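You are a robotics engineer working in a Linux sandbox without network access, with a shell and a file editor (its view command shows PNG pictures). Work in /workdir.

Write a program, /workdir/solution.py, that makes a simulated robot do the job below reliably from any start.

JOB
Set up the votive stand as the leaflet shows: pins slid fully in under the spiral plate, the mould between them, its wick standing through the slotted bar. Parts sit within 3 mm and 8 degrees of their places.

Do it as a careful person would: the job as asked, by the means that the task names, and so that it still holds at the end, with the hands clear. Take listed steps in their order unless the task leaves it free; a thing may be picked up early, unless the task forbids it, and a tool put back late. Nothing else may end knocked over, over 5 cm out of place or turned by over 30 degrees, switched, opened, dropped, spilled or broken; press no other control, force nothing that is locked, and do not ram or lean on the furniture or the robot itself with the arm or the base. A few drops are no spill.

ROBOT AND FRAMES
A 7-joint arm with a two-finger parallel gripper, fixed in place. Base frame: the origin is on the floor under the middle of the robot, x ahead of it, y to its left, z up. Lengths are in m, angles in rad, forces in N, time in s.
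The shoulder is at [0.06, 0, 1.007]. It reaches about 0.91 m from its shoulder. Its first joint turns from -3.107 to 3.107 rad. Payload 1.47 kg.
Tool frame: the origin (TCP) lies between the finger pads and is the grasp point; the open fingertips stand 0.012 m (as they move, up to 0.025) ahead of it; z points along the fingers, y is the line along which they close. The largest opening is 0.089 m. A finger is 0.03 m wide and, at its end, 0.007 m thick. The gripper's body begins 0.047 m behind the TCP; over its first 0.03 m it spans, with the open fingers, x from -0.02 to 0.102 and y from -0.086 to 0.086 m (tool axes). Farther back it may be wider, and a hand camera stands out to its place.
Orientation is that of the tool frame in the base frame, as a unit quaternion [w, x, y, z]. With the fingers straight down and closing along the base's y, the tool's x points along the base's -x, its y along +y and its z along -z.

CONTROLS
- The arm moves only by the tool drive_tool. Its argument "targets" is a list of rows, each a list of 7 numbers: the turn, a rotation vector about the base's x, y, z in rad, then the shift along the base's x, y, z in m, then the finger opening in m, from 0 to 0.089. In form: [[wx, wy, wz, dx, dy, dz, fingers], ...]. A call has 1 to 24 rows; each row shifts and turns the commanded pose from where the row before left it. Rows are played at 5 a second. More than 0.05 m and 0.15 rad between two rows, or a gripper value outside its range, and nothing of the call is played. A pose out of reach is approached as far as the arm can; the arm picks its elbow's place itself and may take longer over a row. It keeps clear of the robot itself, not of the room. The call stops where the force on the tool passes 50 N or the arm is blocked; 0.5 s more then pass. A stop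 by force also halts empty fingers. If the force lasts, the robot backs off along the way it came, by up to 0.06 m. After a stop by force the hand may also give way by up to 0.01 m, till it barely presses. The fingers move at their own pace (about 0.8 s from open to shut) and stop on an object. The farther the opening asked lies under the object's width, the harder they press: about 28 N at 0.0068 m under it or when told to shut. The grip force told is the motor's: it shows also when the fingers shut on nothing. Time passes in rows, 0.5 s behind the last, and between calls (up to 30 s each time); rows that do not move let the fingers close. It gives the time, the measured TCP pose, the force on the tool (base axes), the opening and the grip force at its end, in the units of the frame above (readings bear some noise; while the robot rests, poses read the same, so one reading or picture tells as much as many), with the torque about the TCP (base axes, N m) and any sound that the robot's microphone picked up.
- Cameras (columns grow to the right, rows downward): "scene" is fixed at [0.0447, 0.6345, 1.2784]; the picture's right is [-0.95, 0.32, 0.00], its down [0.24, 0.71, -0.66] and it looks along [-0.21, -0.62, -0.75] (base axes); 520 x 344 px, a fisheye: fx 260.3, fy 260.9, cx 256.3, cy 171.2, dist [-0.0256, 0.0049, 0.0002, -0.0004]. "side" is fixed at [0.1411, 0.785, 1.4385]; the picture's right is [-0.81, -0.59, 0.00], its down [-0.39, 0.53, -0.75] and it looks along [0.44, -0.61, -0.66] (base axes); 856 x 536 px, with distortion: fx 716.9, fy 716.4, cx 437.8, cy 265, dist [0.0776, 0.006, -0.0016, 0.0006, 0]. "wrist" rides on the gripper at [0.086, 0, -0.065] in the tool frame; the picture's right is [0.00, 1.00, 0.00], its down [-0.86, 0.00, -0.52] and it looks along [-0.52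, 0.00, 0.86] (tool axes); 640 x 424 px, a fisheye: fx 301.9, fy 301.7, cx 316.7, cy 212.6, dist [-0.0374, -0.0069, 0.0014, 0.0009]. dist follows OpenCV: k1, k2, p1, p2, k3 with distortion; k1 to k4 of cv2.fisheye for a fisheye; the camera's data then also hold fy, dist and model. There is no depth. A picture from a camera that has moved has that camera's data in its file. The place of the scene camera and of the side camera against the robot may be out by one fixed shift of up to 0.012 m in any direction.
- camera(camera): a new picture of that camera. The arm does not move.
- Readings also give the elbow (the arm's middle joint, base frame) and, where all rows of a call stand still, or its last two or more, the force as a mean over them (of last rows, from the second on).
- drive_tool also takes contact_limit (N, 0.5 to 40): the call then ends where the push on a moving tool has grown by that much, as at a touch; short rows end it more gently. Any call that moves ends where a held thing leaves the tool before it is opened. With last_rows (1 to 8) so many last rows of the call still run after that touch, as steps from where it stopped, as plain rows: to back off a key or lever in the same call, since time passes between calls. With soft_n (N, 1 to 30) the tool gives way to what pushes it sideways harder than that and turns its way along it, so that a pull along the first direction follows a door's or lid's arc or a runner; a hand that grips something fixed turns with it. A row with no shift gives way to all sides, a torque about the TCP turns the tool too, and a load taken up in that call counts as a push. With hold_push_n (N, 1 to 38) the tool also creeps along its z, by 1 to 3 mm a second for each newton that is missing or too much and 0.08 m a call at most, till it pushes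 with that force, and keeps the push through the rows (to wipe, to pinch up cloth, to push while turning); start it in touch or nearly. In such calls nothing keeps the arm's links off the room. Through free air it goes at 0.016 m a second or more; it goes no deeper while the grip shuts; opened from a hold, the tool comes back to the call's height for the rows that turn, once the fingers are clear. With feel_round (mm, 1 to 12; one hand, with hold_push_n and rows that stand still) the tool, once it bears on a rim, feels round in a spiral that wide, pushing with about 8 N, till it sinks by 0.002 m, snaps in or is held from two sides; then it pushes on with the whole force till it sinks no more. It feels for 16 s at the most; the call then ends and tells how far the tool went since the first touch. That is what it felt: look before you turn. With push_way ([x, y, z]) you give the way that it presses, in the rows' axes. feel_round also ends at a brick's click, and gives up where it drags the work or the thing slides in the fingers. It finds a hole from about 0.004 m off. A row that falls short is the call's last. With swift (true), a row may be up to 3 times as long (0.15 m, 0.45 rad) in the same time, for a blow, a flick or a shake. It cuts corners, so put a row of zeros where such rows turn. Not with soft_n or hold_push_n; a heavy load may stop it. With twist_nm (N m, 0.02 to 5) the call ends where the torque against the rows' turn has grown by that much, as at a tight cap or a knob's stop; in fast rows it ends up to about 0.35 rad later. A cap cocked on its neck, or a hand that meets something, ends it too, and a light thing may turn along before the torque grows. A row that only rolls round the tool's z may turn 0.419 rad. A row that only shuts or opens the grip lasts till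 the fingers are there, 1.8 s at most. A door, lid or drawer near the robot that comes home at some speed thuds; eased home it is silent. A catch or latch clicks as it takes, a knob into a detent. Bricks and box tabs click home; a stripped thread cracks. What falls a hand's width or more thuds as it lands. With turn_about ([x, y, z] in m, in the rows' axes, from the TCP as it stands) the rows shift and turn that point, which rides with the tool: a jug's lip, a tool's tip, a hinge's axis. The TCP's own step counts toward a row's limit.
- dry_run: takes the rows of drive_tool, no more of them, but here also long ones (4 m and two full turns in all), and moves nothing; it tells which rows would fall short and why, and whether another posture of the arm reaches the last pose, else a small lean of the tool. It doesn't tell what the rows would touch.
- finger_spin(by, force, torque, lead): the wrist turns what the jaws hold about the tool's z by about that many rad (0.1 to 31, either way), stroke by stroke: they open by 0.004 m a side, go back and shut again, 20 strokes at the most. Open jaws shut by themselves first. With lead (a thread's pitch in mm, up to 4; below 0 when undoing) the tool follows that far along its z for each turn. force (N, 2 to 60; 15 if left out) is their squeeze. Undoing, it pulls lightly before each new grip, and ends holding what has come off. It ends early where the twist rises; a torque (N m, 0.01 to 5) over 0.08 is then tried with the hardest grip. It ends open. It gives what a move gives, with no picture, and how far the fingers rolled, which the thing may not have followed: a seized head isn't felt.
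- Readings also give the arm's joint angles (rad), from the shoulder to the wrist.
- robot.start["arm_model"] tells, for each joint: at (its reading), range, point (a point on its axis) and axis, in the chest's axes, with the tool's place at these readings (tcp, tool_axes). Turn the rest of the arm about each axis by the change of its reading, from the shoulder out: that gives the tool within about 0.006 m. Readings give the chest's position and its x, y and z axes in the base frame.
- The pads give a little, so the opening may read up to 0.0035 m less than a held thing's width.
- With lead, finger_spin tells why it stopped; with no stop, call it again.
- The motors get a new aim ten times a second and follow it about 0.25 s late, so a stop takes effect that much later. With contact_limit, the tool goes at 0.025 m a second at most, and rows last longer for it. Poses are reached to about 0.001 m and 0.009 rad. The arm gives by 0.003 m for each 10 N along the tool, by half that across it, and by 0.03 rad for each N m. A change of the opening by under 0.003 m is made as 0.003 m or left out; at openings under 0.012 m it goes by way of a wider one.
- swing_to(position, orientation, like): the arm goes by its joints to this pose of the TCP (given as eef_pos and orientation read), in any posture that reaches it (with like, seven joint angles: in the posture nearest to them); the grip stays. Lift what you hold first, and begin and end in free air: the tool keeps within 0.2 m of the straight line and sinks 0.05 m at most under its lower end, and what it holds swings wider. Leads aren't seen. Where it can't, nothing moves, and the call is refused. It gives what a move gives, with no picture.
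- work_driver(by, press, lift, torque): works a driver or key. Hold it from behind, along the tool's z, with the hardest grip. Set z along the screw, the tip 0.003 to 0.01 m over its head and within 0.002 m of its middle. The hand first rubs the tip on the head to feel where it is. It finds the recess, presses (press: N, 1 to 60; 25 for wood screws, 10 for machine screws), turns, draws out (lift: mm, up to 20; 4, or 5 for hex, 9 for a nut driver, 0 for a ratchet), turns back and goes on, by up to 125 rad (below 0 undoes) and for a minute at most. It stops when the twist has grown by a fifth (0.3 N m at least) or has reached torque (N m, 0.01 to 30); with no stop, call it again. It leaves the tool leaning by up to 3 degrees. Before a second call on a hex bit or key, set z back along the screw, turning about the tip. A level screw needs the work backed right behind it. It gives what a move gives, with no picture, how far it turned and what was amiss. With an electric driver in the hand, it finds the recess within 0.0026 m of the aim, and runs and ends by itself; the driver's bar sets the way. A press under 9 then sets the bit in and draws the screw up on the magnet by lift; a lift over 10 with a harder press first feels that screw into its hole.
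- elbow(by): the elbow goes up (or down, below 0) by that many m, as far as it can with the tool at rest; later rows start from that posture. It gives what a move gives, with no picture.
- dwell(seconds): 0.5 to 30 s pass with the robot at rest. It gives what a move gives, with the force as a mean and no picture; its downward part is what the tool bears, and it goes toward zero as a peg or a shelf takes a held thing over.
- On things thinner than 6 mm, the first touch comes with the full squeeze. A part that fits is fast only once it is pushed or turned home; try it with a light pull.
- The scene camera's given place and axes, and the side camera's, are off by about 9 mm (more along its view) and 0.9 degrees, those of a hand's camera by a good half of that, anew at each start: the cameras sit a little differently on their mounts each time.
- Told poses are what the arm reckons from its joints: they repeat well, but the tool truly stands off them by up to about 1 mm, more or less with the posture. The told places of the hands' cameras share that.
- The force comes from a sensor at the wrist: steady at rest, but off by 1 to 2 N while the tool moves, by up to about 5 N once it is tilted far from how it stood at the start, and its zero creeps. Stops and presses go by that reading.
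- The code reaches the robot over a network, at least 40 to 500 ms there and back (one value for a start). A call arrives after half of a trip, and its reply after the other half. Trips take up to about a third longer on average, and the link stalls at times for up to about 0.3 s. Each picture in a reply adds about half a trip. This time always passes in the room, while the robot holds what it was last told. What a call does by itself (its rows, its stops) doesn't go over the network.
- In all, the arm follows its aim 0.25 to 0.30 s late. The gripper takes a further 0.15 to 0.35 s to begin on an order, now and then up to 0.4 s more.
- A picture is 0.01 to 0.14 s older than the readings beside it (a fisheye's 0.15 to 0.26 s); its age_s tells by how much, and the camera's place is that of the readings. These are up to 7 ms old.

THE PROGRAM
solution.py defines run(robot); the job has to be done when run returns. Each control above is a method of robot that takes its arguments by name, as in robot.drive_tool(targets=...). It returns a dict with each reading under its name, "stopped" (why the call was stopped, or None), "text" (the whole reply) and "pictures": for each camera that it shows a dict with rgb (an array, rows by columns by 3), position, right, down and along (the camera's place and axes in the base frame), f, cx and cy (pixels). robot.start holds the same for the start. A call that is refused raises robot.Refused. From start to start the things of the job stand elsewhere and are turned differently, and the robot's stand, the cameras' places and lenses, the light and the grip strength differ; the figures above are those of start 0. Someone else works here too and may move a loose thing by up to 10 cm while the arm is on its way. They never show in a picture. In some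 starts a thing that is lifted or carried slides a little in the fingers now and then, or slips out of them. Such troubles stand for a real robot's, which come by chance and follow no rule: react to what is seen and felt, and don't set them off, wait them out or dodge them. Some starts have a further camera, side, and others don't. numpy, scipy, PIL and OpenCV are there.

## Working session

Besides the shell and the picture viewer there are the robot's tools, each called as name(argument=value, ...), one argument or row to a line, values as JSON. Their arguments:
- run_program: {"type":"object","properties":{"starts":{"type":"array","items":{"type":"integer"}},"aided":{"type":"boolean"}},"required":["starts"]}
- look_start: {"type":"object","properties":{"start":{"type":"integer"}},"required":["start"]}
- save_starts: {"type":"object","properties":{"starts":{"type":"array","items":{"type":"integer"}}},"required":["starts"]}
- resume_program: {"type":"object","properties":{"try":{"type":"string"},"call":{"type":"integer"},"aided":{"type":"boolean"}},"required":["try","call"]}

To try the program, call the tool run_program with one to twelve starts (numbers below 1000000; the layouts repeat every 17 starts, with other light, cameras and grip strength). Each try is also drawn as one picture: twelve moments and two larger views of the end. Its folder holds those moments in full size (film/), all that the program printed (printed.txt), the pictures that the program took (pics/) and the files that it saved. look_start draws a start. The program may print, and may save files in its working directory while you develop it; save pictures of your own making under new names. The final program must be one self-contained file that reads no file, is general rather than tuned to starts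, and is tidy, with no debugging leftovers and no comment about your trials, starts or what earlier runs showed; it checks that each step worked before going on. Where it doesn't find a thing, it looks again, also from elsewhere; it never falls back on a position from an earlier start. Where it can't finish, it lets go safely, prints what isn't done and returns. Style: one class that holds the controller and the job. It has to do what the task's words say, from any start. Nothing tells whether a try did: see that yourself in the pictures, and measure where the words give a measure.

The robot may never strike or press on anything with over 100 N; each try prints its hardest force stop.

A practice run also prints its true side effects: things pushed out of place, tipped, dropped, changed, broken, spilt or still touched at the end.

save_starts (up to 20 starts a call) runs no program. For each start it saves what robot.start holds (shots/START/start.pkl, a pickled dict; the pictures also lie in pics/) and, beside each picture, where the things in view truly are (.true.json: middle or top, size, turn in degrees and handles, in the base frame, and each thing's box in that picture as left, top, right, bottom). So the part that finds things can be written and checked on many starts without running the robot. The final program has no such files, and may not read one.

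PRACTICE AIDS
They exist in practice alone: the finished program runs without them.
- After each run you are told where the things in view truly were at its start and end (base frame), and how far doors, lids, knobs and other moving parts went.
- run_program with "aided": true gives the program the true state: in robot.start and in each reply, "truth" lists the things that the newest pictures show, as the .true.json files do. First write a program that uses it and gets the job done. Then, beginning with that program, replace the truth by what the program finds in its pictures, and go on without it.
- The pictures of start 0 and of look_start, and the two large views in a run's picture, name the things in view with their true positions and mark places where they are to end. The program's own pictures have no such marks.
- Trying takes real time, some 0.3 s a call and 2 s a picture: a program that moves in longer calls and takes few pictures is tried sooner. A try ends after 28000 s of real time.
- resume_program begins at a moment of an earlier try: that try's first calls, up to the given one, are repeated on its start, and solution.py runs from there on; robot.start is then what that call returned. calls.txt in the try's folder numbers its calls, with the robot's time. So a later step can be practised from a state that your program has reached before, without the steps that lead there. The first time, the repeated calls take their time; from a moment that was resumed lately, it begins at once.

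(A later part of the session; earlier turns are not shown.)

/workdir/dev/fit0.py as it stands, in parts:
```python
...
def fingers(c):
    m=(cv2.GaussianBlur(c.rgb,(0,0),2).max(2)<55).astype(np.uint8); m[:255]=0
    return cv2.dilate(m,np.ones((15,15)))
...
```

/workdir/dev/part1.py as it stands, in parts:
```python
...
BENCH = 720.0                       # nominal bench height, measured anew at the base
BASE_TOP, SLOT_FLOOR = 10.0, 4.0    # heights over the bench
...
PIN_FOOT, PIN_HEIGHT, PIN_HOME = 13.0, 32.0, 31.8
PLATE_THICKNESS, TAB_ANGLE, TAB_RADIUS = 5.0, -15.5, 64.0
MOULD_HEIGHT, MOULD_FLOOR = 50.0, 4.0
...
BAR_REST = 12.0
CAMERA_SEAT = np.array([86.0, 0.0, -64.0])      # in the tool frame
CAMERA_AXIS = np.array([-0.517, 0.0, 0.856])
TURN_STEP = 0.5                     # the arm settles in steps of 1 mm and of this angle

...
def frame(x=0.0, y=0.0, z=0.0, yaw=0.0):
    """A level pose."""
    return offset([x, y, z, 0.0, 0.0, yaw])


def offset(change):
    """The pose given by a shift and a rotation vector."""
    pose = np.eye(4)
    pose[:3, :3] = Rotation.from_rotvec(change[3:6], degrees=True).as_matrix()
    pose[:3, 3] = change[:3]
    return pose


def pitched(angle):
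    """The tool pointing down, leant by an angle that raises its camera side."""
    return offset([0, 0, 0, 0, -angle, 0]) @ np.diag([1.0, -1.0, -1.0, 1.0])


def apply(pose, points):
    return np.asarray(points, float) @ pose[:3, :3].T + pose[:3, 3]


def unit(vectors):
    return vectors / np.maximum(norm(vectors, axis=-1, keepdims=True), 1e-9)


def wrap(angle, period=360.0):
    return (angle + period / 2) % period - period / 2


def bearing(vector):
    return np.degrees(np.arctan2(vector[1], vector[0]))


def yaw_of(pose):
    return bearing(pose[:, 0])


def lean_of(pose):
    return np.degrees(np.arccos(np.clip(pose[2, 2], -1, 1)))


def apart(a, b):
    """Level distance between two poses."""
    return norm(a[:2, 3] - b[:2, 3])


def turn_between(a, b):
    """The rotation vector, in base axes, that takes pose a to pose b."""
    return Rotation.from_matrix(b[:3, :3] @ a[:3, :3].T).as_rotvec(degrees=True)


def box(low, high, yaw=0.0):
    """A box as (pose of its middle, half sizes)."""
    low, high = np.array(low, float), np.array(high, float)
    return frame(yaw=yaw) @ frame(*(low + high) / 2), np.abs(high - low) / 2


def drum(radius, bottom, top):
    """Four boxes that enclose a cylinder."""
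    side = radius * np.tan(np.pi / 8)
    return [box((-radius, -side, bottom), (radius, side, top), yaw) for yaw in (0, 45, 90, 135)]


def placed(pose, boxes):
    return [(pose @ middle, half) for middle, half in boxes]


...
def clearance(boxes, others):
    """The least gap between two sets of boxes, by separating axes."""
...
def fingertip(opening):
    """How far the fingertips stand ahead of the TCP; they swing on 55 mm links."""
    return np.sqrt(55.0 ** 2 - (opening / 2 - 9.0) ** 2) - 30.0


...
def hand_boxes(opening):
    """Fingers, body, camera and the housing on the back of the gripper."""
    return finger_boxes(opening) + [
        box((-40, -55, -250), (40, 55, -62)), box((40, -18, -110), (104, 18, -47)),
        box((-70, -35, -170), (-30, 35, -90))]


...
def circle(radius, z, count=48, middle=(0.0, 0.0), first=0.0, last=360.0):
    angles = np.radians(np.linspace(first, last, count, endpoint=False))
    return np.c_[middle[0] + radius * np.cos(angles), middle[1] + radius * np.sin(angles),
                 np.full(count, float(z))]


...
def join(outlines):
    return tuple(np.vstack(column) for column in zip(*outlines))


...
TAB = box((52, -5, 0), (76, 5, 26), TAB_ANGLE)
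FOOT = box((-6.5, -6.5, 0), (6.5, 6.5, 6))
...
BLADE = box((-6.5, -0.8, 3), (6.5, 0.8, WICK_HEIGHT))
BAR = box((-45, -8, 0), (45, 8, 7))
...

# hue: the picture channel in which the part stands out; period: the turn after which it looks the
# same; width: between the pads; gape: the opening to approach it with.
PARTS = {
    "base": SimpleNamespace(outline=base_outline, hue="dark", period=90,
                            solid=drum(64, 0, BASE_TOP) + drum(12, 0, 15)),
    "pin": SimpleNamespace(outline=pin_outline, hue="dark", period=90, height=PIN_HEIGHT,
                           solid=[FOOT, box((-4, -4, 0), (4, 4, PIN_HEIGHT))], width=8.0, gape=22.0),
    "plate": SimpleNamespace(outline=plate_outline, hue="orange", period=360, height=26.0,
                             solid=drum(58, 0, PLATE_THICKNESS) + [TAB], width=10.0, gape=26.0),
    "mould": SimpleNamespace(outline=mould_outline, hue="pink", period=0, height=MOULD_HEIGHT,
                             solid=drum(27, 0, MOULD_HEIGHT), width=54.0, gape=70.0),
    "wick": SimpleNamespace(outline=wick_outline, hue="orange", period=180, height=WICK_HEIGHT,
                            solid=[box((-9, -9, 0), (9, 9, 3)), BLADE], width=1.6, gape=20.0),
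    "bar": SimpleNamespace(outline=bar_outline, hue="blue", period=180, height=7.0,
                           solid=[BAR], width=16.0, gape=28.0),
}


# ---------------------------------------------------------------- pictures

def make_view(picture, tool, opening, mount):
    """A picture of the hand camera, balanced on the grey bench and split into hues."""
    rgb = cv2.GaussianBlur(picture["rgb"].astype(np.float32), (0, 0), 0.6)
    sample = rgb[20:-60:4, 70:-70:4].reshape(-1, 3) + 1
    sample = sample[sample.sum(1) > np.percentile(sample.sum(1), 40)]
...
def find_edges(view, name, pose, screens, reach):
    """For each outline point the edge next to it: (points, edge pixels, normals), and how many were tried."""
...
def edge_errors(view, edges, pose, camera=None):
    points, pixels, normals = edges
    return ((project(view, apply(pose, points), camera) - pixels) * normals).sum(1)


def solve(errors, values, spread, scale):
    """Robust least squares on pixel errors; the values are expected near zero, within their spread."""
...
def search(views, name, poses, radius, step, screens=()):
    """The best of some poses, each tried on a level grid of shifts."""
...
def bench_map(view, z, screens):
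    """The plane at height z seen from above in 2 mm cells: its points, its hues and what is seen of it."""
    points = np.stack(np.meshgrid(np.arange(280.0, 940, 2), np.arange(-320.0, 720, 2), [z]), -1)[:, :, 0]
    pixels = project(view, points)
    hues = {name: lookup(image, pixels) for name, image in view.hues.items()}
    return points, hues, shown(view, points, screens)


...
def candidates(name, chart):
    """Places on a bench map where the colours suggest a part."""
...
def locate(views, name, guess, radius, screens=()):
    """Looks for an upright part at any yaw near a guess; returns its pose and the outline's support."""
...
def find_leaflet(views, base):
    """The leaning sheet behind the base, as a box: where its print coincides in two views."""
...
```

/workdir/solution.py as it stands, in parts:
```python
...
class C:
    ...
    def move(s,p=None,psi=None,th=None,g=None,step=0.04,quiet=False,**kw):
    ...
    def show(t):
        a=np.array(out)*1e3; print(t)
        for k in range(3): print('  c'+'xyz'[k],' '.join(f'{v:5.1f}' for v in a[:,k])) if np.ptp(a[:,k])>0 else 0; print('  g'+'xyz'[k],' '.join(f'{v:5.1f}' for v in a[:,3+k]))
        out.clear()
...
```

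View /tmp/m.png

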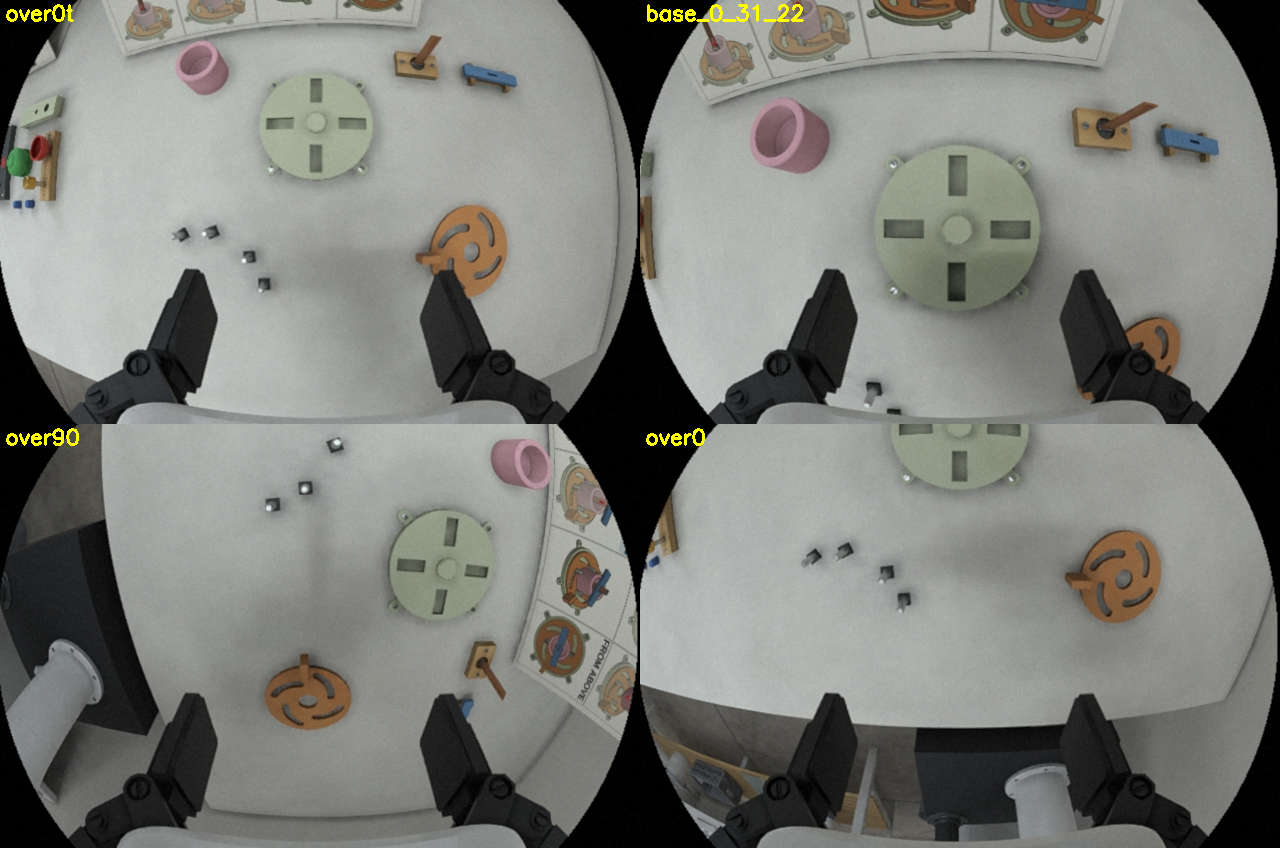

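```bash
cd /workdir; python3 - <<'E'
import re
s=open('dev/part1.py').read()
old=s[s.index('# hue: the picture channel'):s.index('# ---------------------------------------------------------------- pictures')]
new='''# hue: the picture channel in which the part stands out; period: the turn after which it looks the
# same; pinch: the middle of the patch that the pads hold, which reaches as far as depth above and
# below it; width: between the pads; gape: the opening to approach it with; keys: what has to fit.
PARTS = {
    "base": SimpleNamespace(outline=base_outline, hue="dark", period=90,
                            solid=drum(64, 0, BASE_TOP) + drum(12, 0, 15)),
    "pin": SimpleNamespace(outline=pin_outline, hue="dark", period=90,
                           solid=[FOOT, box((-4, -4, 0), (4, 4, PIN_HEIGHT))],
                           pinch=frame(z=23), depth=9, width=8.0, gape=22.0, keys=circle(6.5, 0, 4)),
    "plate": SimpleNamespace(outline=plate_outline, hue="orange", period=360,
                             solid=drum(58, 0, PLATE_THICKNESS) + [TAB],
                             pinch=TAB[0] @ frame(z=4.5, yaw=180), depth=8.5, width=10.0, gape=24.0,
                             keys=circle(PIN_HOME, 0, 4)),
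    "mould": SimpleNamespace(outline=mould_outline, hue="pink", period=0, solid=drum(27, 0, MOULD_HEIGHT),
                             pinch=frame(z=41), depth=9, width=54.0, gape=70.0, keys=circle(8, 0, 4)),
    "wick": SimpleNamespace(outline=wick_outline, hue="orange", period=180,
                            solid=[box((-9, -9, 0), (9, 9, 3)), BLADE],
                            pinch=frame(z=69), depth=9, width=1.6, gape=16.0, keys=circle(9, 0, 4)),
    "bar": SimpleNamespace(outline=bar_outline, hue="blue", period=180, solid=[BAR],
                           pinch=frame(z=4.5), depth=3, width=16.0, gape=28.0, keys=circle(7, 0, 2)),
}


'''
s=s.replace(old,new)
s=s.replace('''def box(low, high, yaw=0.0):''','''def azimuth(pose):
    """The direction in which the arm stretches to a pose."""
    return bearing(pose[:3, 3] - SHOULDER)


def twist(tool):
    """How far the hand is turned from the arm's direction; the wrist stops short of half a turn."""
    return wrap(yaw_of(tool) - azimuth(tool))


def in_reach(tool, margin=8.0):
    wrist = apply(tool, [0, 0, -HAND_LENGTH]) - SHOULDER
    along = wrist @ tool[:3, 2]
    stretch = np.hypot(along, norm(wrist - along * tool[:3, 2]) - WRIST_OFFSET)
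    return stretch <= ARM_LENGTH - margin and abs(twist(tool)) <= 166


def route(start, goal, pace):
    """Tool poses along a straight move, on which the wrist turns within its range."""
    headings = [azimuth(pose) + twist(pose) for pose in (start, goal)]
    first, last = (inv(frame(*pose[:3, 3], heading)) @ pose for pose, heading in zip((start, goal), headings))
    lean, shift, swing = turn_between(first, last), goal[:3, 3] - start[:3, 3], headings[1] - headings[0]
    count = int(np.ceil(max(norm(shift) / pace, np.hypot(norm(lean), swing) / min(7.5, 2 + pace / 5), 1) - 1e-6))
    return [frame(*(start[:3, 3] + t * shift), headings[0] + t * swing) @ offset([0, 0, 0, *(t * lean)]) @ first
            for t in np.arange(1, count + 1) / count]


def box(low, high, yaw=0.0):''')
s=s.replace('''TURN_STEP = 0.5 ''','''SHOULDER = np.array([60.0, 0.0, 1007.0])
ARM_LENGTH, WRIST_OFFSET, HAND_LENGTH = 649.0, 76.0, 247.0
TURN_STEP = 0.5 ''')
open('dev/part1.py','w').write(s)
E
cat > dev/part2.py <<'E'


# ---------------------------------------------------------------- the robot at work

def viewpoint(target, distance, heading, pitch):
    """The tool pose from which the camera looks at a point."""
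    tool = frame(yaw=heading) @ pitched(pitch)
    return frame(*(target - apply(tool, CAMERA_SEAT + distance * CAMERA_AXIS))) @ tool


def grasp_of(name, turn, pitch):
    """The tool's pose in the frame of a part that it holds."""
    part = PARTS[name]
    behind = part.depth * np.cos(np.radians(pitch)) - fingertip(part.width)
    return part.pinch @ frame(yaw=turn) @ pitched(pitch) @ frame(z=behind)


class VotiveStand:
    """The arm's controller and the job. A step that goes wrong raises RuntimeError and is tried anew."""

    def __init__(self, robot):
        self.robot = robot
        self.note(robot.start)
        self.opening = 22.0
        self.mount = np.eye(4)      # the camera's true pose in the frame that it is told to have
        self.base = None
        self.leaflet = []
        self.fixtures = {}          # the wick's holder and the bar's rest
        self.loose = []             # (name, pose) of the parts that wait on the bench
        self.built = {}             # step -> (name, pose) of the parts on the stand
        self.held = None            # name and pose in the tool frame of the part in the fingers

    # ------------------------------------------------------------ moving

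    def note(self, reading):
        self.reading = reading
        self.width = 1000 * reading["grip_width"]
        self.tool = frame(*(1000 * np.array(reading["eef_pos"])))
        self.tool[:3, :3] = Rotation.from_quat(np.roll(reading["orientation"], -1)).as_matrix()

    def drive(self, goal, pace=40.0, **limits):
        """Moves straight to a tool pose, by whole millimetres; tells whether a touch ended the move."""
        goal = goal.copy()
        goal[:3, 3] = self.tool[:3, 3] + np.round(goal[:3, 3] - self.tool[:3, 3])
        rows, at = [], self.tool
        for pose in route(self.tool, goal, pace):
            turn = np.round(np.radians(turn_between(at, pose)), 4)
            shift = np.round(pose[:3, 3] - at[:3, 3], 1)
            rows.append([*turn.tolist(), *(shift / 1000).tolist(), self.opening / 1000])
            at = frame(*(at[:3, 3] + shift)) @ offset([0, 0, 0, *np.degrees(turn)]) @ frame(*-at[:3, 3]) @ at
        for first in range(0, len(rows), 24):
            self.note(self.robot.drive_tool(targets=rows[first:first + 24], **limits))
            if self.reading["stopped"]:
                if not limits:
                    raise RuntimeError(f"the arm stopped: {self.reading['stopped']}")
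                return True
        return False

    def rise(self, height, pace=20.0):
        self.drive(frame(z=height) @ self.tool, pace)

    def set_fingers(self, opening):
        self.opening = opening
        self.note(self.robot.drive_tool(targets=[[0.0] * 6 + [opening / 1000]] * 2))

    def settle(self, goal, keys):
        """Brings some points of the tool frame to where they are in the goal pose.

        The arm only stops on a grid, so slight leans make up for the fractions of a millimetre.
        """
        wanted = apply(goal, keys)

        def misfit(tool):
            return np.sqrt(np.mean(np.sum(((apply(tool, keys) - wanted) * [1, 1, 0.2]) ** 2, 1))
                           + 0.03 * np.sum(turn_between(tool, goal) ** 2))

        for _ in range(5):
            options = []
            for extra in itertools.product((-1, 0, 1), repeat=3):
                turn = TURN_STEP * (np.round(turn_between(self.tool, goal) / TURN_STEP) + extra)
                tool = offset([0, 0, 0, *turn]) @ self.tool
                tool[:3, 3] = self.tool[:3, 3]
                options.append(frame(*np.round((wanted - apply(tool, keys)).mean(0))) @ tool)
            best = min(options, key=misfit)
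            if misfit(self.tool) < max(0.22, misfit(best) + 0.06):
                break
            self.drive(best, 10.0)

    def obstacles(self, but=None):
        """Boxes round all that stands on the bench."""
        boxes = self.leaflet + sum(self.fixtures.values(), [])
        if self.base is not None:
            boxes = boxes + placed(self.base, PARTS["base"].solid)
        for name, pose in [*self.loose, *self.built.values()]:
            if pose is not but:
                boxes = boxes + placed(pose, PARTS[name].solid)
        return boxes

    def room(self, tool, opening, obstacles, load=()):
        """The gap that the hand and its load leave; the leaflet's place is less certain than the rest."""
        hand = placed(tool, hand_boxes(opening) + list(load))
        return min([clearance(hand, obstacles)] if obstacles else [np.inf])

    def travel(self, goal):
        """Goes up, across and down, as low as it can while the hand and its load keep clear."""
        load = placed(self.held.pose, PARTS[self.held.name].solid) if self.held else []
        pace, gap = (18.0, 7.0) if self.held else (40.0, 25.0)
        opening, obstacles = max(self.width, self.opening), self.obstacles()
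        lowest = max(self.tool[2, 3], goal[2, 3])
        for level in lowest + np.arange(0, 200, 5):
            up, over = (frame(z=level - pose[2, 3]) @ pose for pose in (self.tool, goal))
            if all(self.room(pose, opening, obstacles, load) >= gap for pose in [up] + route(up, over, 15.0)):
                break
        else:
            raise RuntimeError("there is no clear way")
        for pose in (up, over, goal):
            if norm(pose[:3, 3] - self.tool[:3, 3]) > 1.5 or norm(turn_between(self.tool, pose)) > 1:
                self.drive(pose, pace)

    def unfold(self):
        """Goes to the first viewpoint with the elbow up and the wrist in the middle of its range."""
        goal = viewpoint([570, 230, BENCH], 350, 0, 36)
        turn = np.radians(azimuth(goal))
        try:
            self.note(self.robot.swing_to(
                position=(goal[:3, 3] / 1000).tolist(),
                orientation=np.roll(Rotation.from_matrix(goal[:3, :3]).as_quat(), 1).tolist(),
                like=[turn, -0.2, 0.0, 2.2, 0.0, 0.6, turn]))
        except self.robot.Refused:
            self.drive(goal)
        self.set_fingers(self.opening)

    # ------------------------------------------------------------ seeing

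    def look(self):
        self.note(self.robot.dwell(seconds=0.5))
        picture = self.robot.camera(camera="wrist")["pictures"]["wrist"]
        return make_view(picture, self.tool, self.width, self.mount)

    def look_from(self, tool):
        self.travel(tool)
        return self.look()

    def overview(self, shifts):
        """Pictures of the bench from high above some places round the base."""
        return [self.look_from(viewpoint(self.base[:3, 3] + [x, y, 0], 350, 0, 36)) for x, y in shifts]

    def find_base(self):
        for x, y in ((570, 230), (570, 0), (570, 430), (570, -200), (680, 200), (450, 200)):
            view = self.look_from(viewpoint([x, y, BENCH], 350, 0, 36))
            for guess in candidates("base", bench_map(view, BENCH + BASE_TOP, [])):
                pose, _ = locate([view], "base", frame(z=BENCH) @ guess, 10)
                fitted, support = refine([view], "base", pose, [3, 3, 8, 0, 0, 3])
                if support > 0.6:
                    self.base = fitted @ frame(yaw=-90 * np.round((yaw_of(fitted) + 90) / 90))
                    return
        raise RuntimeError("the base is not in sight")

    def calibrate(self):
        """Finds how the camera sits on the hand, and the base's true pose, from all sides of the base."""
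        seen = []
        for turn, pitch in ((0, 31), (100, 31), (100, 0), (0, 0), (-100, 0), (-100, 31)):
            tool = viewpoint(self.base[:3, 3], 235, azimuth(self.base) + turn, pitch)
            if in_reach(tool) and self.room(tool, self.opening, self.obstacles()) > 25:
                view = self.look_from(tool)
                pose, _ = search([view], "base", [self.base], 18, 1.5)
                pose, support = refine([view], "base", pose, [5, 5, 8, 1, 1, 3])
                if support > 0.6:
                    seen.append((view, find_edges(view, "base", pose, [], 1.5)[0]))
        if len(seen) < 3:
            raise RuntimeError("the base is too unclear to calibrate on")

        def errors(v):
            base, mount = self.base @ frame(*v[6:10]), offset(v[:6])
            return np.concatenate([edge_errors(view, edges, base, view.told @ mount) for view, edges in seen]) + v[10]

        values = np.zeros(11)
        for scale in (20, 2, 0.5):
            values = solve(errors, values, [5, 5, 5, 1, 1, 1, 10, 10, 10, 3, 0.2], scale)
        if np.median(np.abs(errors(values))) > 0.6:
            raise RuntimeError("the pictures of the base disagree")
        self.mount, self.base = offset(values[:6]), self.base @ frame(*values[6:10])

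    def find_loose(self, views, name, count):
        """The likeliest upright parts of one kind that the views show off the stand."""
        bench = self.base[2, 3]
        charts, levels, radius = {
            "pin": ([5], [0], 6), "plate": ([5], [0], 10), "mould": ([25], [0], 10),
            "wick": ([11, 42], [4, 0], 28), "bar": ([12], [BAR_REST, 0], 12)}[name]
        others = placed(self.base, PARTS["base"].solid) + sum(self.fixtures.values(), [])
        found = []
        for view, chart in itertools.product(views, charts):
            for guess in candidates(name, bench_map(view, bench + chart, self.leaflet)):
                if apart(guess, self.base) > 400 or any(apart(guess, pose) < 15 for pose, _ in found):
                    continue
                if name == "pin" and clearance(placed(frame(z=bench) @ guess, [FOOT]), self.obstacles()) < 0:
                    continue
                pose, support = max((locate(views, name, frame(z=bench + level) @ guess, radius, self.leaflet)
                                     for level in levels), key=lambda fit: fit[1])
                if support > 0.5 and all(apart(pose, other) > 12 for other, _ in found):
                    found.append((pose, support))
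        return [pose for pose, _ in sorted(found, key=lambda fit: -fit[1])[:count]]

    def survey(self, wanted):
        """Finds the parts that are still to be fitted, looking from more places if the wanted one is missing."""
        views = []
        for shifts in (((-45, -70), (-45, 150)), ((-150, 230), (-150, -140)), ((50, -140), (50, 230))):
            views += self.overview(shifts)
            self.leaflet = self.leaflet or find_leaflet(views, self.base)
            before, self.loose = self.loose, []
            for name in ("wick", "bar", "plate", "mould", "pin"):
                count = sum(kind == name and step not in self.built for step, kind in STEPS.items())
                poses = self.find_loose(views, name, count) if count else []
                self.loose += [(name, pose) for pose in poses]
                if poses and name in FIXTURES and poses[0][2, 3] > self.base[2, 3] + 1:
                    self.fixtures.setdefault(name, placed(poses[0], FIXTURES[name]))
            poses = [pose for name, pose in self.loose if name == wanted]
            if poses:
                return min(poses, key=lambda pose: apart(pose, self.base))
        raise RuntimeError(f"no upright {wanted} is in sight")

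    def refit_base(self, view, screens):
        """The base as this view shows it, which takes out the arm's error in its present posture."""
        pose, support = refine([view], "base", self.base, [1, 1, 0, 0, 0, 0.3], screens, reaches=(3, 1.5))
        return pose if support > 0.4 else self.base

    def track(self, view):
        """Measures how the held part lies in the fingers."""
        name, part = self.held.name, PARTS[self.held.name]
        pose = self.tool @ self.held.pose
        axes = frame(*(pose @ part.pinch)[:3, 3], yaw_of(self.tool))
        spread = {"pin": [1, 0.6, 0.3, 0.3, 1, 4], "plate": [1, 1, 1, 1, 2, 1], "mould": [1, 0.6, 0.5, 0.5, 1, 0],
                  "wick": [1, 0.6, 0.3, 0.5, 1, 0.5], "bar": [1, 0.6, 0.5, 1, 2, 1]}[name]
        pose, support = refine([view], name, pose, spread, axes=axes, reaches=(6, 3, 1.5))
        if support < 0.4:
            raise RuntimeError(f"the {name} is not in the fingers as it was taken")
        self.held.pose = inv(self.tool) @ pose

    # ------------------------------------------------------------ taking and putting

    def plan(self, name, pose, place):
        """Chooses how to hold a part, and which of the equal turns of its place to bring it to."""
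        part, obstacles = PARTS[name], self.obstacles(but=pose)
        turns = {"pin": range(0, 360, 15), "mould": range(0, 360, 15)}.get(name, (0, 180))
        pitches = {"pin": (0, 10, 20, 30, 40), "mould": (0, 10, 20, 30, 40), "wick": (15, 25), "bar": (0,)}
        options = []
        for turn, pitch in itertools.product(turns, pitches.get(name, (0, 10, 20))):
            grasp = grasp_of(name, turn, pitch)

            def cost(at, opening):
                tool = at @ grasp
                if not (in_reach(tool) and in_reach(frame(z=70) @ tool)):
                    return np.inf
                gap = self.room(tool, opening, obstacles)
                return np.inf if gap < 2 else 60 / min(gap, 20) + (twist(tool) / 90) ** 2

            taking = cost(pose, part.gape) + pitch / 5 + (20 if name == "plate" and turn else 0)
            if np.isfinite(taking):
                for spin in range(0, 360, part.period or 15):
                    askew = {"pin": wrap(turn + spin, 180), "mould": wrap(turn + spin - 45, 90)}.get(name, 0)
                    if abs(askew) <= 45:
                        at = place @ frame(yaw=spin)
                        options.append((taking + cost(at, part.width + 10) + abs(askew) / 3, grasp, frame(yaw=spin)))
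        best = min(options, key=lambda option: option[0], default=(np.inf,))
        if not np.isfinite(best[0]):
            raise RuntimeError(f"there is no room to take the {name}")
        return best[1:]

    def take(self, name, pose, grasp):
        """Picks a part up, looking at it again on the way down."""
        part = PARTS[name]
        spread = [2, 2, 0, 0, 0, 8 if part.period else 0]
        screens = self.obstacles(but=pose) if name == "pin" else self.leaflet
        self.set_fingers(part.gape)
        views = [self.look_from(frame(z=50) @ pose @ grasp)]
        seen, _ = search(views, name, [pose], 6, 1, screens)
        seen, support = refine(views, name, seen, spread, screens)
        if support < 0.5:
            raise RuntimeError(f"the {name} is no longer where it was")
        self.loose = [entry for entry in self.loose if entry[1] is not pose]
        self.drive(frame(z=2 * part.depth + 8) @ seen @ grasp, 15.0)
        seen, support = refine([self.look()], name, seen, spread, screens)
        if support < 0.5:
            raise RuntimeError(f"the {name} is no longer where it was")
        self.settle(frame(z=2 * part.depth + 4) @ seen @ grasp, apply(inv(grasp), part.pinch[None, :3, 3]))
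        if self.drive(frame(z=(seen @ grasp)[2, 3] - self.tool[2, 3]) @ self.tool, 3.0, contact_limit=4):
            raise RuntimeError(f"the fingers met something at the {name}")
        self.set_fingers(max(0.0, part.width - 8))
        if not part.width - 4.5 < self.width < part.width + 2.5:
            raise RuntimeError(f"the fingers missed the {name}")
        self.held = SimpleNamespace(name=name, pose=inv(self.tool) @ seen)
        self.rise(14, 5.0)
        self.track(self.look())

    def hover(self, place):
        """Holds the part at a pose, as exactly as the arm can."""
        self.settle(place @ inv(self.held.pose), apply(self.held.pose, PARTS[self.held.name].keys))

    def height(self):
        """How high the held part's underside is over the bench."""
        return (self.tool @ self.held.pose)[2, 3] - self.base[2, 3]

    def lower(self, height, force=2.5, pace=1.0):
        """Lowers the held part until it touches, or its underside is at a height; tells whether it touched."""
        return self.drive(frame(z=height - self.height()) @ self.tool, pace, contact_limit=force)

    def let_go(self):
        self.set_fingers(PARTS[self.held.name].width + 10)
        self.held = None
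        self.rise(30, 8.0)

    def approach(self, place, height):
        """Carries the part to a height over its place on the base; returns that place as seen from there."""
        self.travel(frame(z=height) @ self.base @ place @ inv(self.held.pose))
        view = self.look()
        self.track(view)
        screens = placed(self.tool @ self.held.pose, PARTS[self.held.name].solid)
        for name, pose in self.built.values():
            screens += placed(pose, PARTS[name].solid)
        return self.refit_base(view, screens) @ place

    def put_pin(self, place):
        """Sets a pin into its slot a little way out, then slides it in."""
        outward = unit(place[:3, 3] * [1, 1, 0])
        entry = self.approach(frame(*(3 * outward)) @ place, 14)
        self.hover(frame(z=8) @ entry)
        self.lower(SLOT_FLOOR - 3)
        if self.height() > SLOT_FLOOR + 3:
            raise RuntimeError("the pin's foot stands on the slot's edge")
        self.drive(frame(*(self.base[:3, :3] @ (-4 * outward))) @ self.tool, 0.5, contact_limit=3)
        return self.base @ place

    def put_plate(self, place):
        seat = self.approach(place, 36)
        self.hover(frame(z=29) @ seat)
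        self.lower(BASE_TOP - 3, 3)
        if self.height() > BASE_TOP + 3:
            raise RuntimeError("the plate does not go down over the pins")
        return seat

    def put_mould(self, place):
        seat = self.approach(place, 30)
        self.hover(frame(z=24) @ seat)
        self.lower(BASE_TOP + PLATE_THICKNESS - 3, 3)
        if self.height() > BASE_TOP + PLATE_THICKNESS + 3:
            raise RuntimeError("the mould does not go down between the pins")
        return seat

    def put_wick(self, place):
        seat = self.approach(place, 56)
        self.hover(frame(z=10) @ seat)
        self.lower(BASE_TOP + PLATE_THICKNESS - 2, 2)
        return seat

    def put_bar(self, place):
        seat = self.approach(place, 42)
        self.hover(frame(z=36) @ seat)
        self.lower(BASE_TOP + PLATE_THICKNESS + MOULD_HEIGHT - 3, 1.5)
        return seat

    # ------------------------------------------------------------ the job

    def fit(self, step):
        name = STEPS[step]
        pose = self.survey(name)
        grasp, spin = self.plan(name, pose, self.base @ PLACES[step])
        self.take(name, pose, grasp)
        seat = getattr(self, "put_" + name)(PLACES[step] @ spin)
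        self.look()
        self.let_go()
        self.built[step] = (name, seat)
        self.look()

    def run(self):
        self.unfold()
        self.find_base()
        self.calibrate()
        for step in STEPS:
            self.fit(step)
        self.overview([(-45, 0)])


STEPS = {"first pin": "pin", "second pin": "pin", "third pin": "pin", "fourth pin": "pin",
         "plate": "plate", "mould": "mould", "wick": "wick", "bar": "bar"}
PLACES = {**{step: frame(yaw=yaw) @ frame(PIN_HOME, 0, SLOT_FLOOR) for step, yaw in zip(STEPS, (90, 0, 180, 270))},
          "plate": frame(z=BASE_TOP, yaw=-1), "mould": frame(z=BASE_TOP + PLATE_THICKNESS),
          "wick": frame(z=BASE_TOP + PLATE_THICKNESS + MOULD_FLOOR),
          "bar": frame(z=BASE_TOP + PLATE_THICKNESS + MOULD_HEIGHT)}
FIXTURES = {"wick": [box((-27, -17, -4), (27, 17, 9))],
            "bar": [box((side * 24, -14, -BAR_REST), (side * 38, 14, 0)) for side in (1, -1)]}


def run(robot):
    VotiveStand(robot).run()
E
cat > dev/debug.py <<'E'


# ================================================================ DEV ONLY
import pickle as _pk, time as _tm, traceback as _tb, functools as _ft
_S = SimpleNamespace(n=0, job=None, depth=0)
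def _p(pose):
    if pose is None: return 'None'
    return f"({pose[0,3]:.2f},{pose[1,3]:.2f},{pose[2,3]:.2f} yaw {yaw_of(pose):.1f} lean {min(lean_of(pose),180-lean_of(pose)):.1f})"
def _log(*a): print(f"[{_S.job.reading['time']:6.1f}]", *a)
_look = VotiveStand.look
def _dlook(self):
    self.note(self.robot.dwell(seconds=0.5))
    o = self.robot.camera(camera="wrist"); picture = o["pictures"]["wrist"]
    _S.n += 1
    _pk.dump(dict(picture=picture, tool=self.tool, width=self.width, mount=self.mount, base=self.base, held=self.held and (self.held.name, self.held.pose), built=dict(self.built), loose=list(self.loose), leaflet=self.leaflet, fixtures=self.fixtures, truth=o.get('truth')), open(f'v{_S.n:03d}.pkl', 'wb'))
    _log('look', _S.n, _p(self.tool), 'w %.1f' % self.width, 'F', self.reading['ft_force'])
    v = make_view(picture, self.tool, self.width, self.mount); v.n = _S.n
    return v
VotiveStand.look = _dlook
_refine = refine
def refine(views, name, pose, *a, **k):
    r = _refine(views, name, pose, *a, **k)
    if _S.depth == 0: _log('   refine', name, [getattr(v, 'n', 0) for v in views], _p(pose), '->', _p(r[0]), 'support %.2f' % r[1])
    return r
def _wrap(name, show, quiet=False):
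    f = getattr(VotiveStand, name)
    @_ft.wraps(f)
    def g(self, *a, **k):
        _S.depth += quiet; t = _tm.process_time()
        try: r = f(self, *a, **k)
        except RuntimeError as e:
            _log('!!', name, 'raised', e); raise
        finally: _S.depth -= quiet
        m = show(self, r, *a, **k)
        if m is not None: _log(name, m, '(cpu %.1f)' % (_tm.process_time() - t) if _tm.process_time() - t > .5 else '')
        return r
    setattr(VotiveStand, name, g)
_wrap('drive', lambda s, r, goal, pace=40, **k: f"{k} -> {_p(s.tool)} miss {np.round(s.tool[:3,3]-goal[:3,3],1)} {s.reading['stopped']} F {s.reading['ft_force']} w {s.width:.1f} {s.reading.get('sound','')}" if k or norm(s.tool[:3,3]-goal[:3,3]) > 2 else None)
_wrap('settle', lambda s, r, goal, keys: f"miss {np.round((apply(s.tool,keys)-apply(goal,keys)).mean(0),2)} turn {np.round(turn_between(goal,s.tool),2)}")
_wrap('set_fingers', lambda s, r, o: f"{o} -> {s.width:.1f} force {s.reading['gripper_force']} F {s.reading['ft_force']}")
_wrap('calibrate', lambda s, r: f"mount {np.round(s.mount[:3,3],2)} {np.round(turn_between(np.eye(4),s.mount),2)} base {_p(s.base)}")
_wrap('find_loose', lambda s, r, *a: None, True)
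_wrap('survey', lambda s, r, *a: ' '.join(n + _p(p) for n, p in s.loose) + ' leaflet ' + ' '.join(_p(m) for m, _ in s.leaflet))
_wrap('plan', lambda s, r, name, pose, place: f"{name} pick {_p(pose@r[0])} place {_p(place@r[1]@r[0])}")
_wrap('lower', lambda s, r, *a, **k: f"touched {r} height {s.height():.2f}")
_wrap('unfold', lambda s, r: f"{s.reading['joint angles']}")
def run(robot):
    _S.job = job = VotiveStand(robot)
    try: job.run()
    except Exception: print(_tb.format_exc())
    print('cpu', _tm.process_time())
E
cat > dev/build.sh <<'E'
#!/bin/sh
cd /workdir
if [ "$1" = final ]; then cat dev/part1.py dev/part2.py > solution.py; else cat dev/part1.py dev/part2.py dev/debug.py $1 > solution.py; fi
python3 -c "import solution" && echo built
E
chmod +x dev/build.sh; dev/build.sh
```

```text
built
```

run_program(
  starts=[14],
)

```text
start 14: the program ran to its end; ended at 161 s after 129 calls; force stops 0; side effects: none; picture: runs/006_start14/film.png
truly, at the start (base frame, m): sliding pin middle [0.465, 0.269, 0.736], turned -68.0 degrees; sliding pin middle [0.406, 0.209, 0.736], turned -178.0 degrees; sliding pin middle [0.437, 0.225, 0.736], turned -176.0 degrees; sliding pin middle [0.461, 0.308, 0.736], turned -60.0 degrees; spiral plate middle [0.436, -0.034, 0.733], turned 108.0 degrees; votive mould middle [0.659, 0.286, 0.745], turned 82.0 degrees; short wooden wick middle [0.672, 0.025, 0.763], turned -90.0 degrees; slotted bar middle [0.672, -0.085, 0.735], turned -90.0 degrees; weight pin middle [0.532, 0.58, 0.754], turned 90.0 degrees
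truly, at the end (base frame, m): sliding pin middle [0.587, 0.119, 0.739], turned -92.0 degrees; sliding pin middle [0.406, 0.209, 0.736], turned -178.0 degrees; sliding pin middle [0.619, 0.15, 0.739], turned -180.0 degrees; sliding pin middle [0.489, 0.272, 0.725], turned 122.0 degrees; spiral plate middle [0.436, -0.034, 0.733], turned 108.0 degrees; votive mould middle [0.659, 0.286, 0.745], turned 82.0 degrees; short wooden wick middle [0.672, 0.025, 0.763], turned -90.0 degrees; slotted bar middle [0.672, -0.085, 0.735], turned -90.0 degrees; votive stand leaflet middle [0.821, 0.229, 0.848], turned -87.0 degrees; weight pin middle [0.532, 0.58, 0.754], turned 90.0 degrees; small funnel middle [0.587, 0.58, 0.745], turned 90.0 degrees; pouring bridge middle [0.662, 0.635, 0.732], turned -90.0 degrees; master pot middle [0.577, 0.68, 0.744], turned 90.0 degrees; register cone middle [0.502, 0.7, 0.73], turned 90.0 degrees
aw -87.2 lean 0.0) bar(672.41,-85.16,730.72 yaw 90.2 lean 0.0) plate(438.47,-41.92,718.72 yaw 108.5 lean 0.0) mould(658.69,285.91,718.72 yaw 47.7 lean 0.0) pin(460.15,308.83,718.72 yaw 118.3 lean 0.0) leaflet (835.79,232.17,826.62 yaw 3.0 lean 30.0) (cpu 3.3)
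[ 137.3] plan pin pick (460.15,308.83,757.49 yaw 28.3 lean 0.0) place (586.79,182.16,761.49 yaw 90.1 lean 0.0) 
[ 142.3] set_fingers 22.0 -> 21.6 force 0.0 F [-0.2, -0.2, 1.2] 
[ 147.0] look 26 (459.10,309.10,807.40 yaw 28.5 lean 0.4) w 21.6 F [0.4, 0.0, 0.5]
[ 147.0]    refine pin [26] (460.15,307.83,718.72 yaw 118.3 lean 0.0) -> (460.16,307.95,718.72 yaw 119.7 lean 0.0) support 1.00
[ 149.1] look 27 (459.90,307.90,783.40 yaw 29.5 lean 0.2) w 21.6 F [-0.1, 0.0, 0.2]
[ 149.1]    refine pin [27] (460.16,307.95,718.72 yaw 119.7 lean 0.0) -> (460.22,308.20,718.72 yaw 119.9 lean 0.0) support 1.00
[ 152.5] settle miss [-0.06 -0.05 -0.29] turn [0.55 0.15 0.18] 
[ 154.7] drive {'contact_limit': 4} -> (460.50,307.90,757.00 yaw 30.1 lean 0.6) miss [ 0.3 -0.1 -0.5] None F [-0.1, -0.3, 0.3] w 21.6  
[ 156.3] set_fingers 0.0 -> 8.0 force 28.2 F [-0.2, -0.2, 0.5] 
[ 158.6] look 28 (460.60,307.90,771.50 yaw 30.1 lean 0.6) w 8.0 F [-0.3, -0.4, 0.2]
[ 158.6]    refine pin [28] (460.32,308.20,733.22 yaw 119.9 lean 0.0) -> (459.83,307.76,733.24 yaw 120.4 lean 0.3) support 0.89
[ 160.9] !! drive raised the arm stopped: stopped in row 5: the held thing left the tool; the commanded pose is now the measured one
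Traceback (most recent call last):
  File "solution.py", line 938, in run
    try: job.run()
         ~~~~~~~^^
  File "solution.py", line 874, in run
    self.fit(step)
    ~~~~~~~~^^^^^^
  File "solution.py", line 863, in fit
    seat = getattr(self, "put_" + name)(PLACES[step] @ spin)
  File "solution.py", line 820, in put_pin
    entry = self.approach(frame(*(3 * outward)) @ place, 14)
  File "solution.py", line 809, in approach
    self.travel(frame(z=height) @ self.base @ place @ inv(self.held.pose))
    ~~~~~~~~~~~^^^^^^^^^^^^^^^^^^^^^^^^^^^^^^^^^^^^^^^^^^^^^^^^^^^^^^^^^^^
  File "solution.py", line 613, in travel
    self.drive(pose, pace)
    ~~~~~~~~~~^^^^^^^^^^^^
  File "solution.py", line 919, in g
    try: r = f(self, *a, **k)
             ~^^^^^^^^^^^^^^^
  File "solution.py", line 550, in drive
    raise RuntimeError(f"the arm stopped: {self.reading['stopped']}")
RuntimeError: the arm stopped: stopped in row 5: the held thing left the tool; the commanded pose is now the measured one

cpu 13.061855123
```

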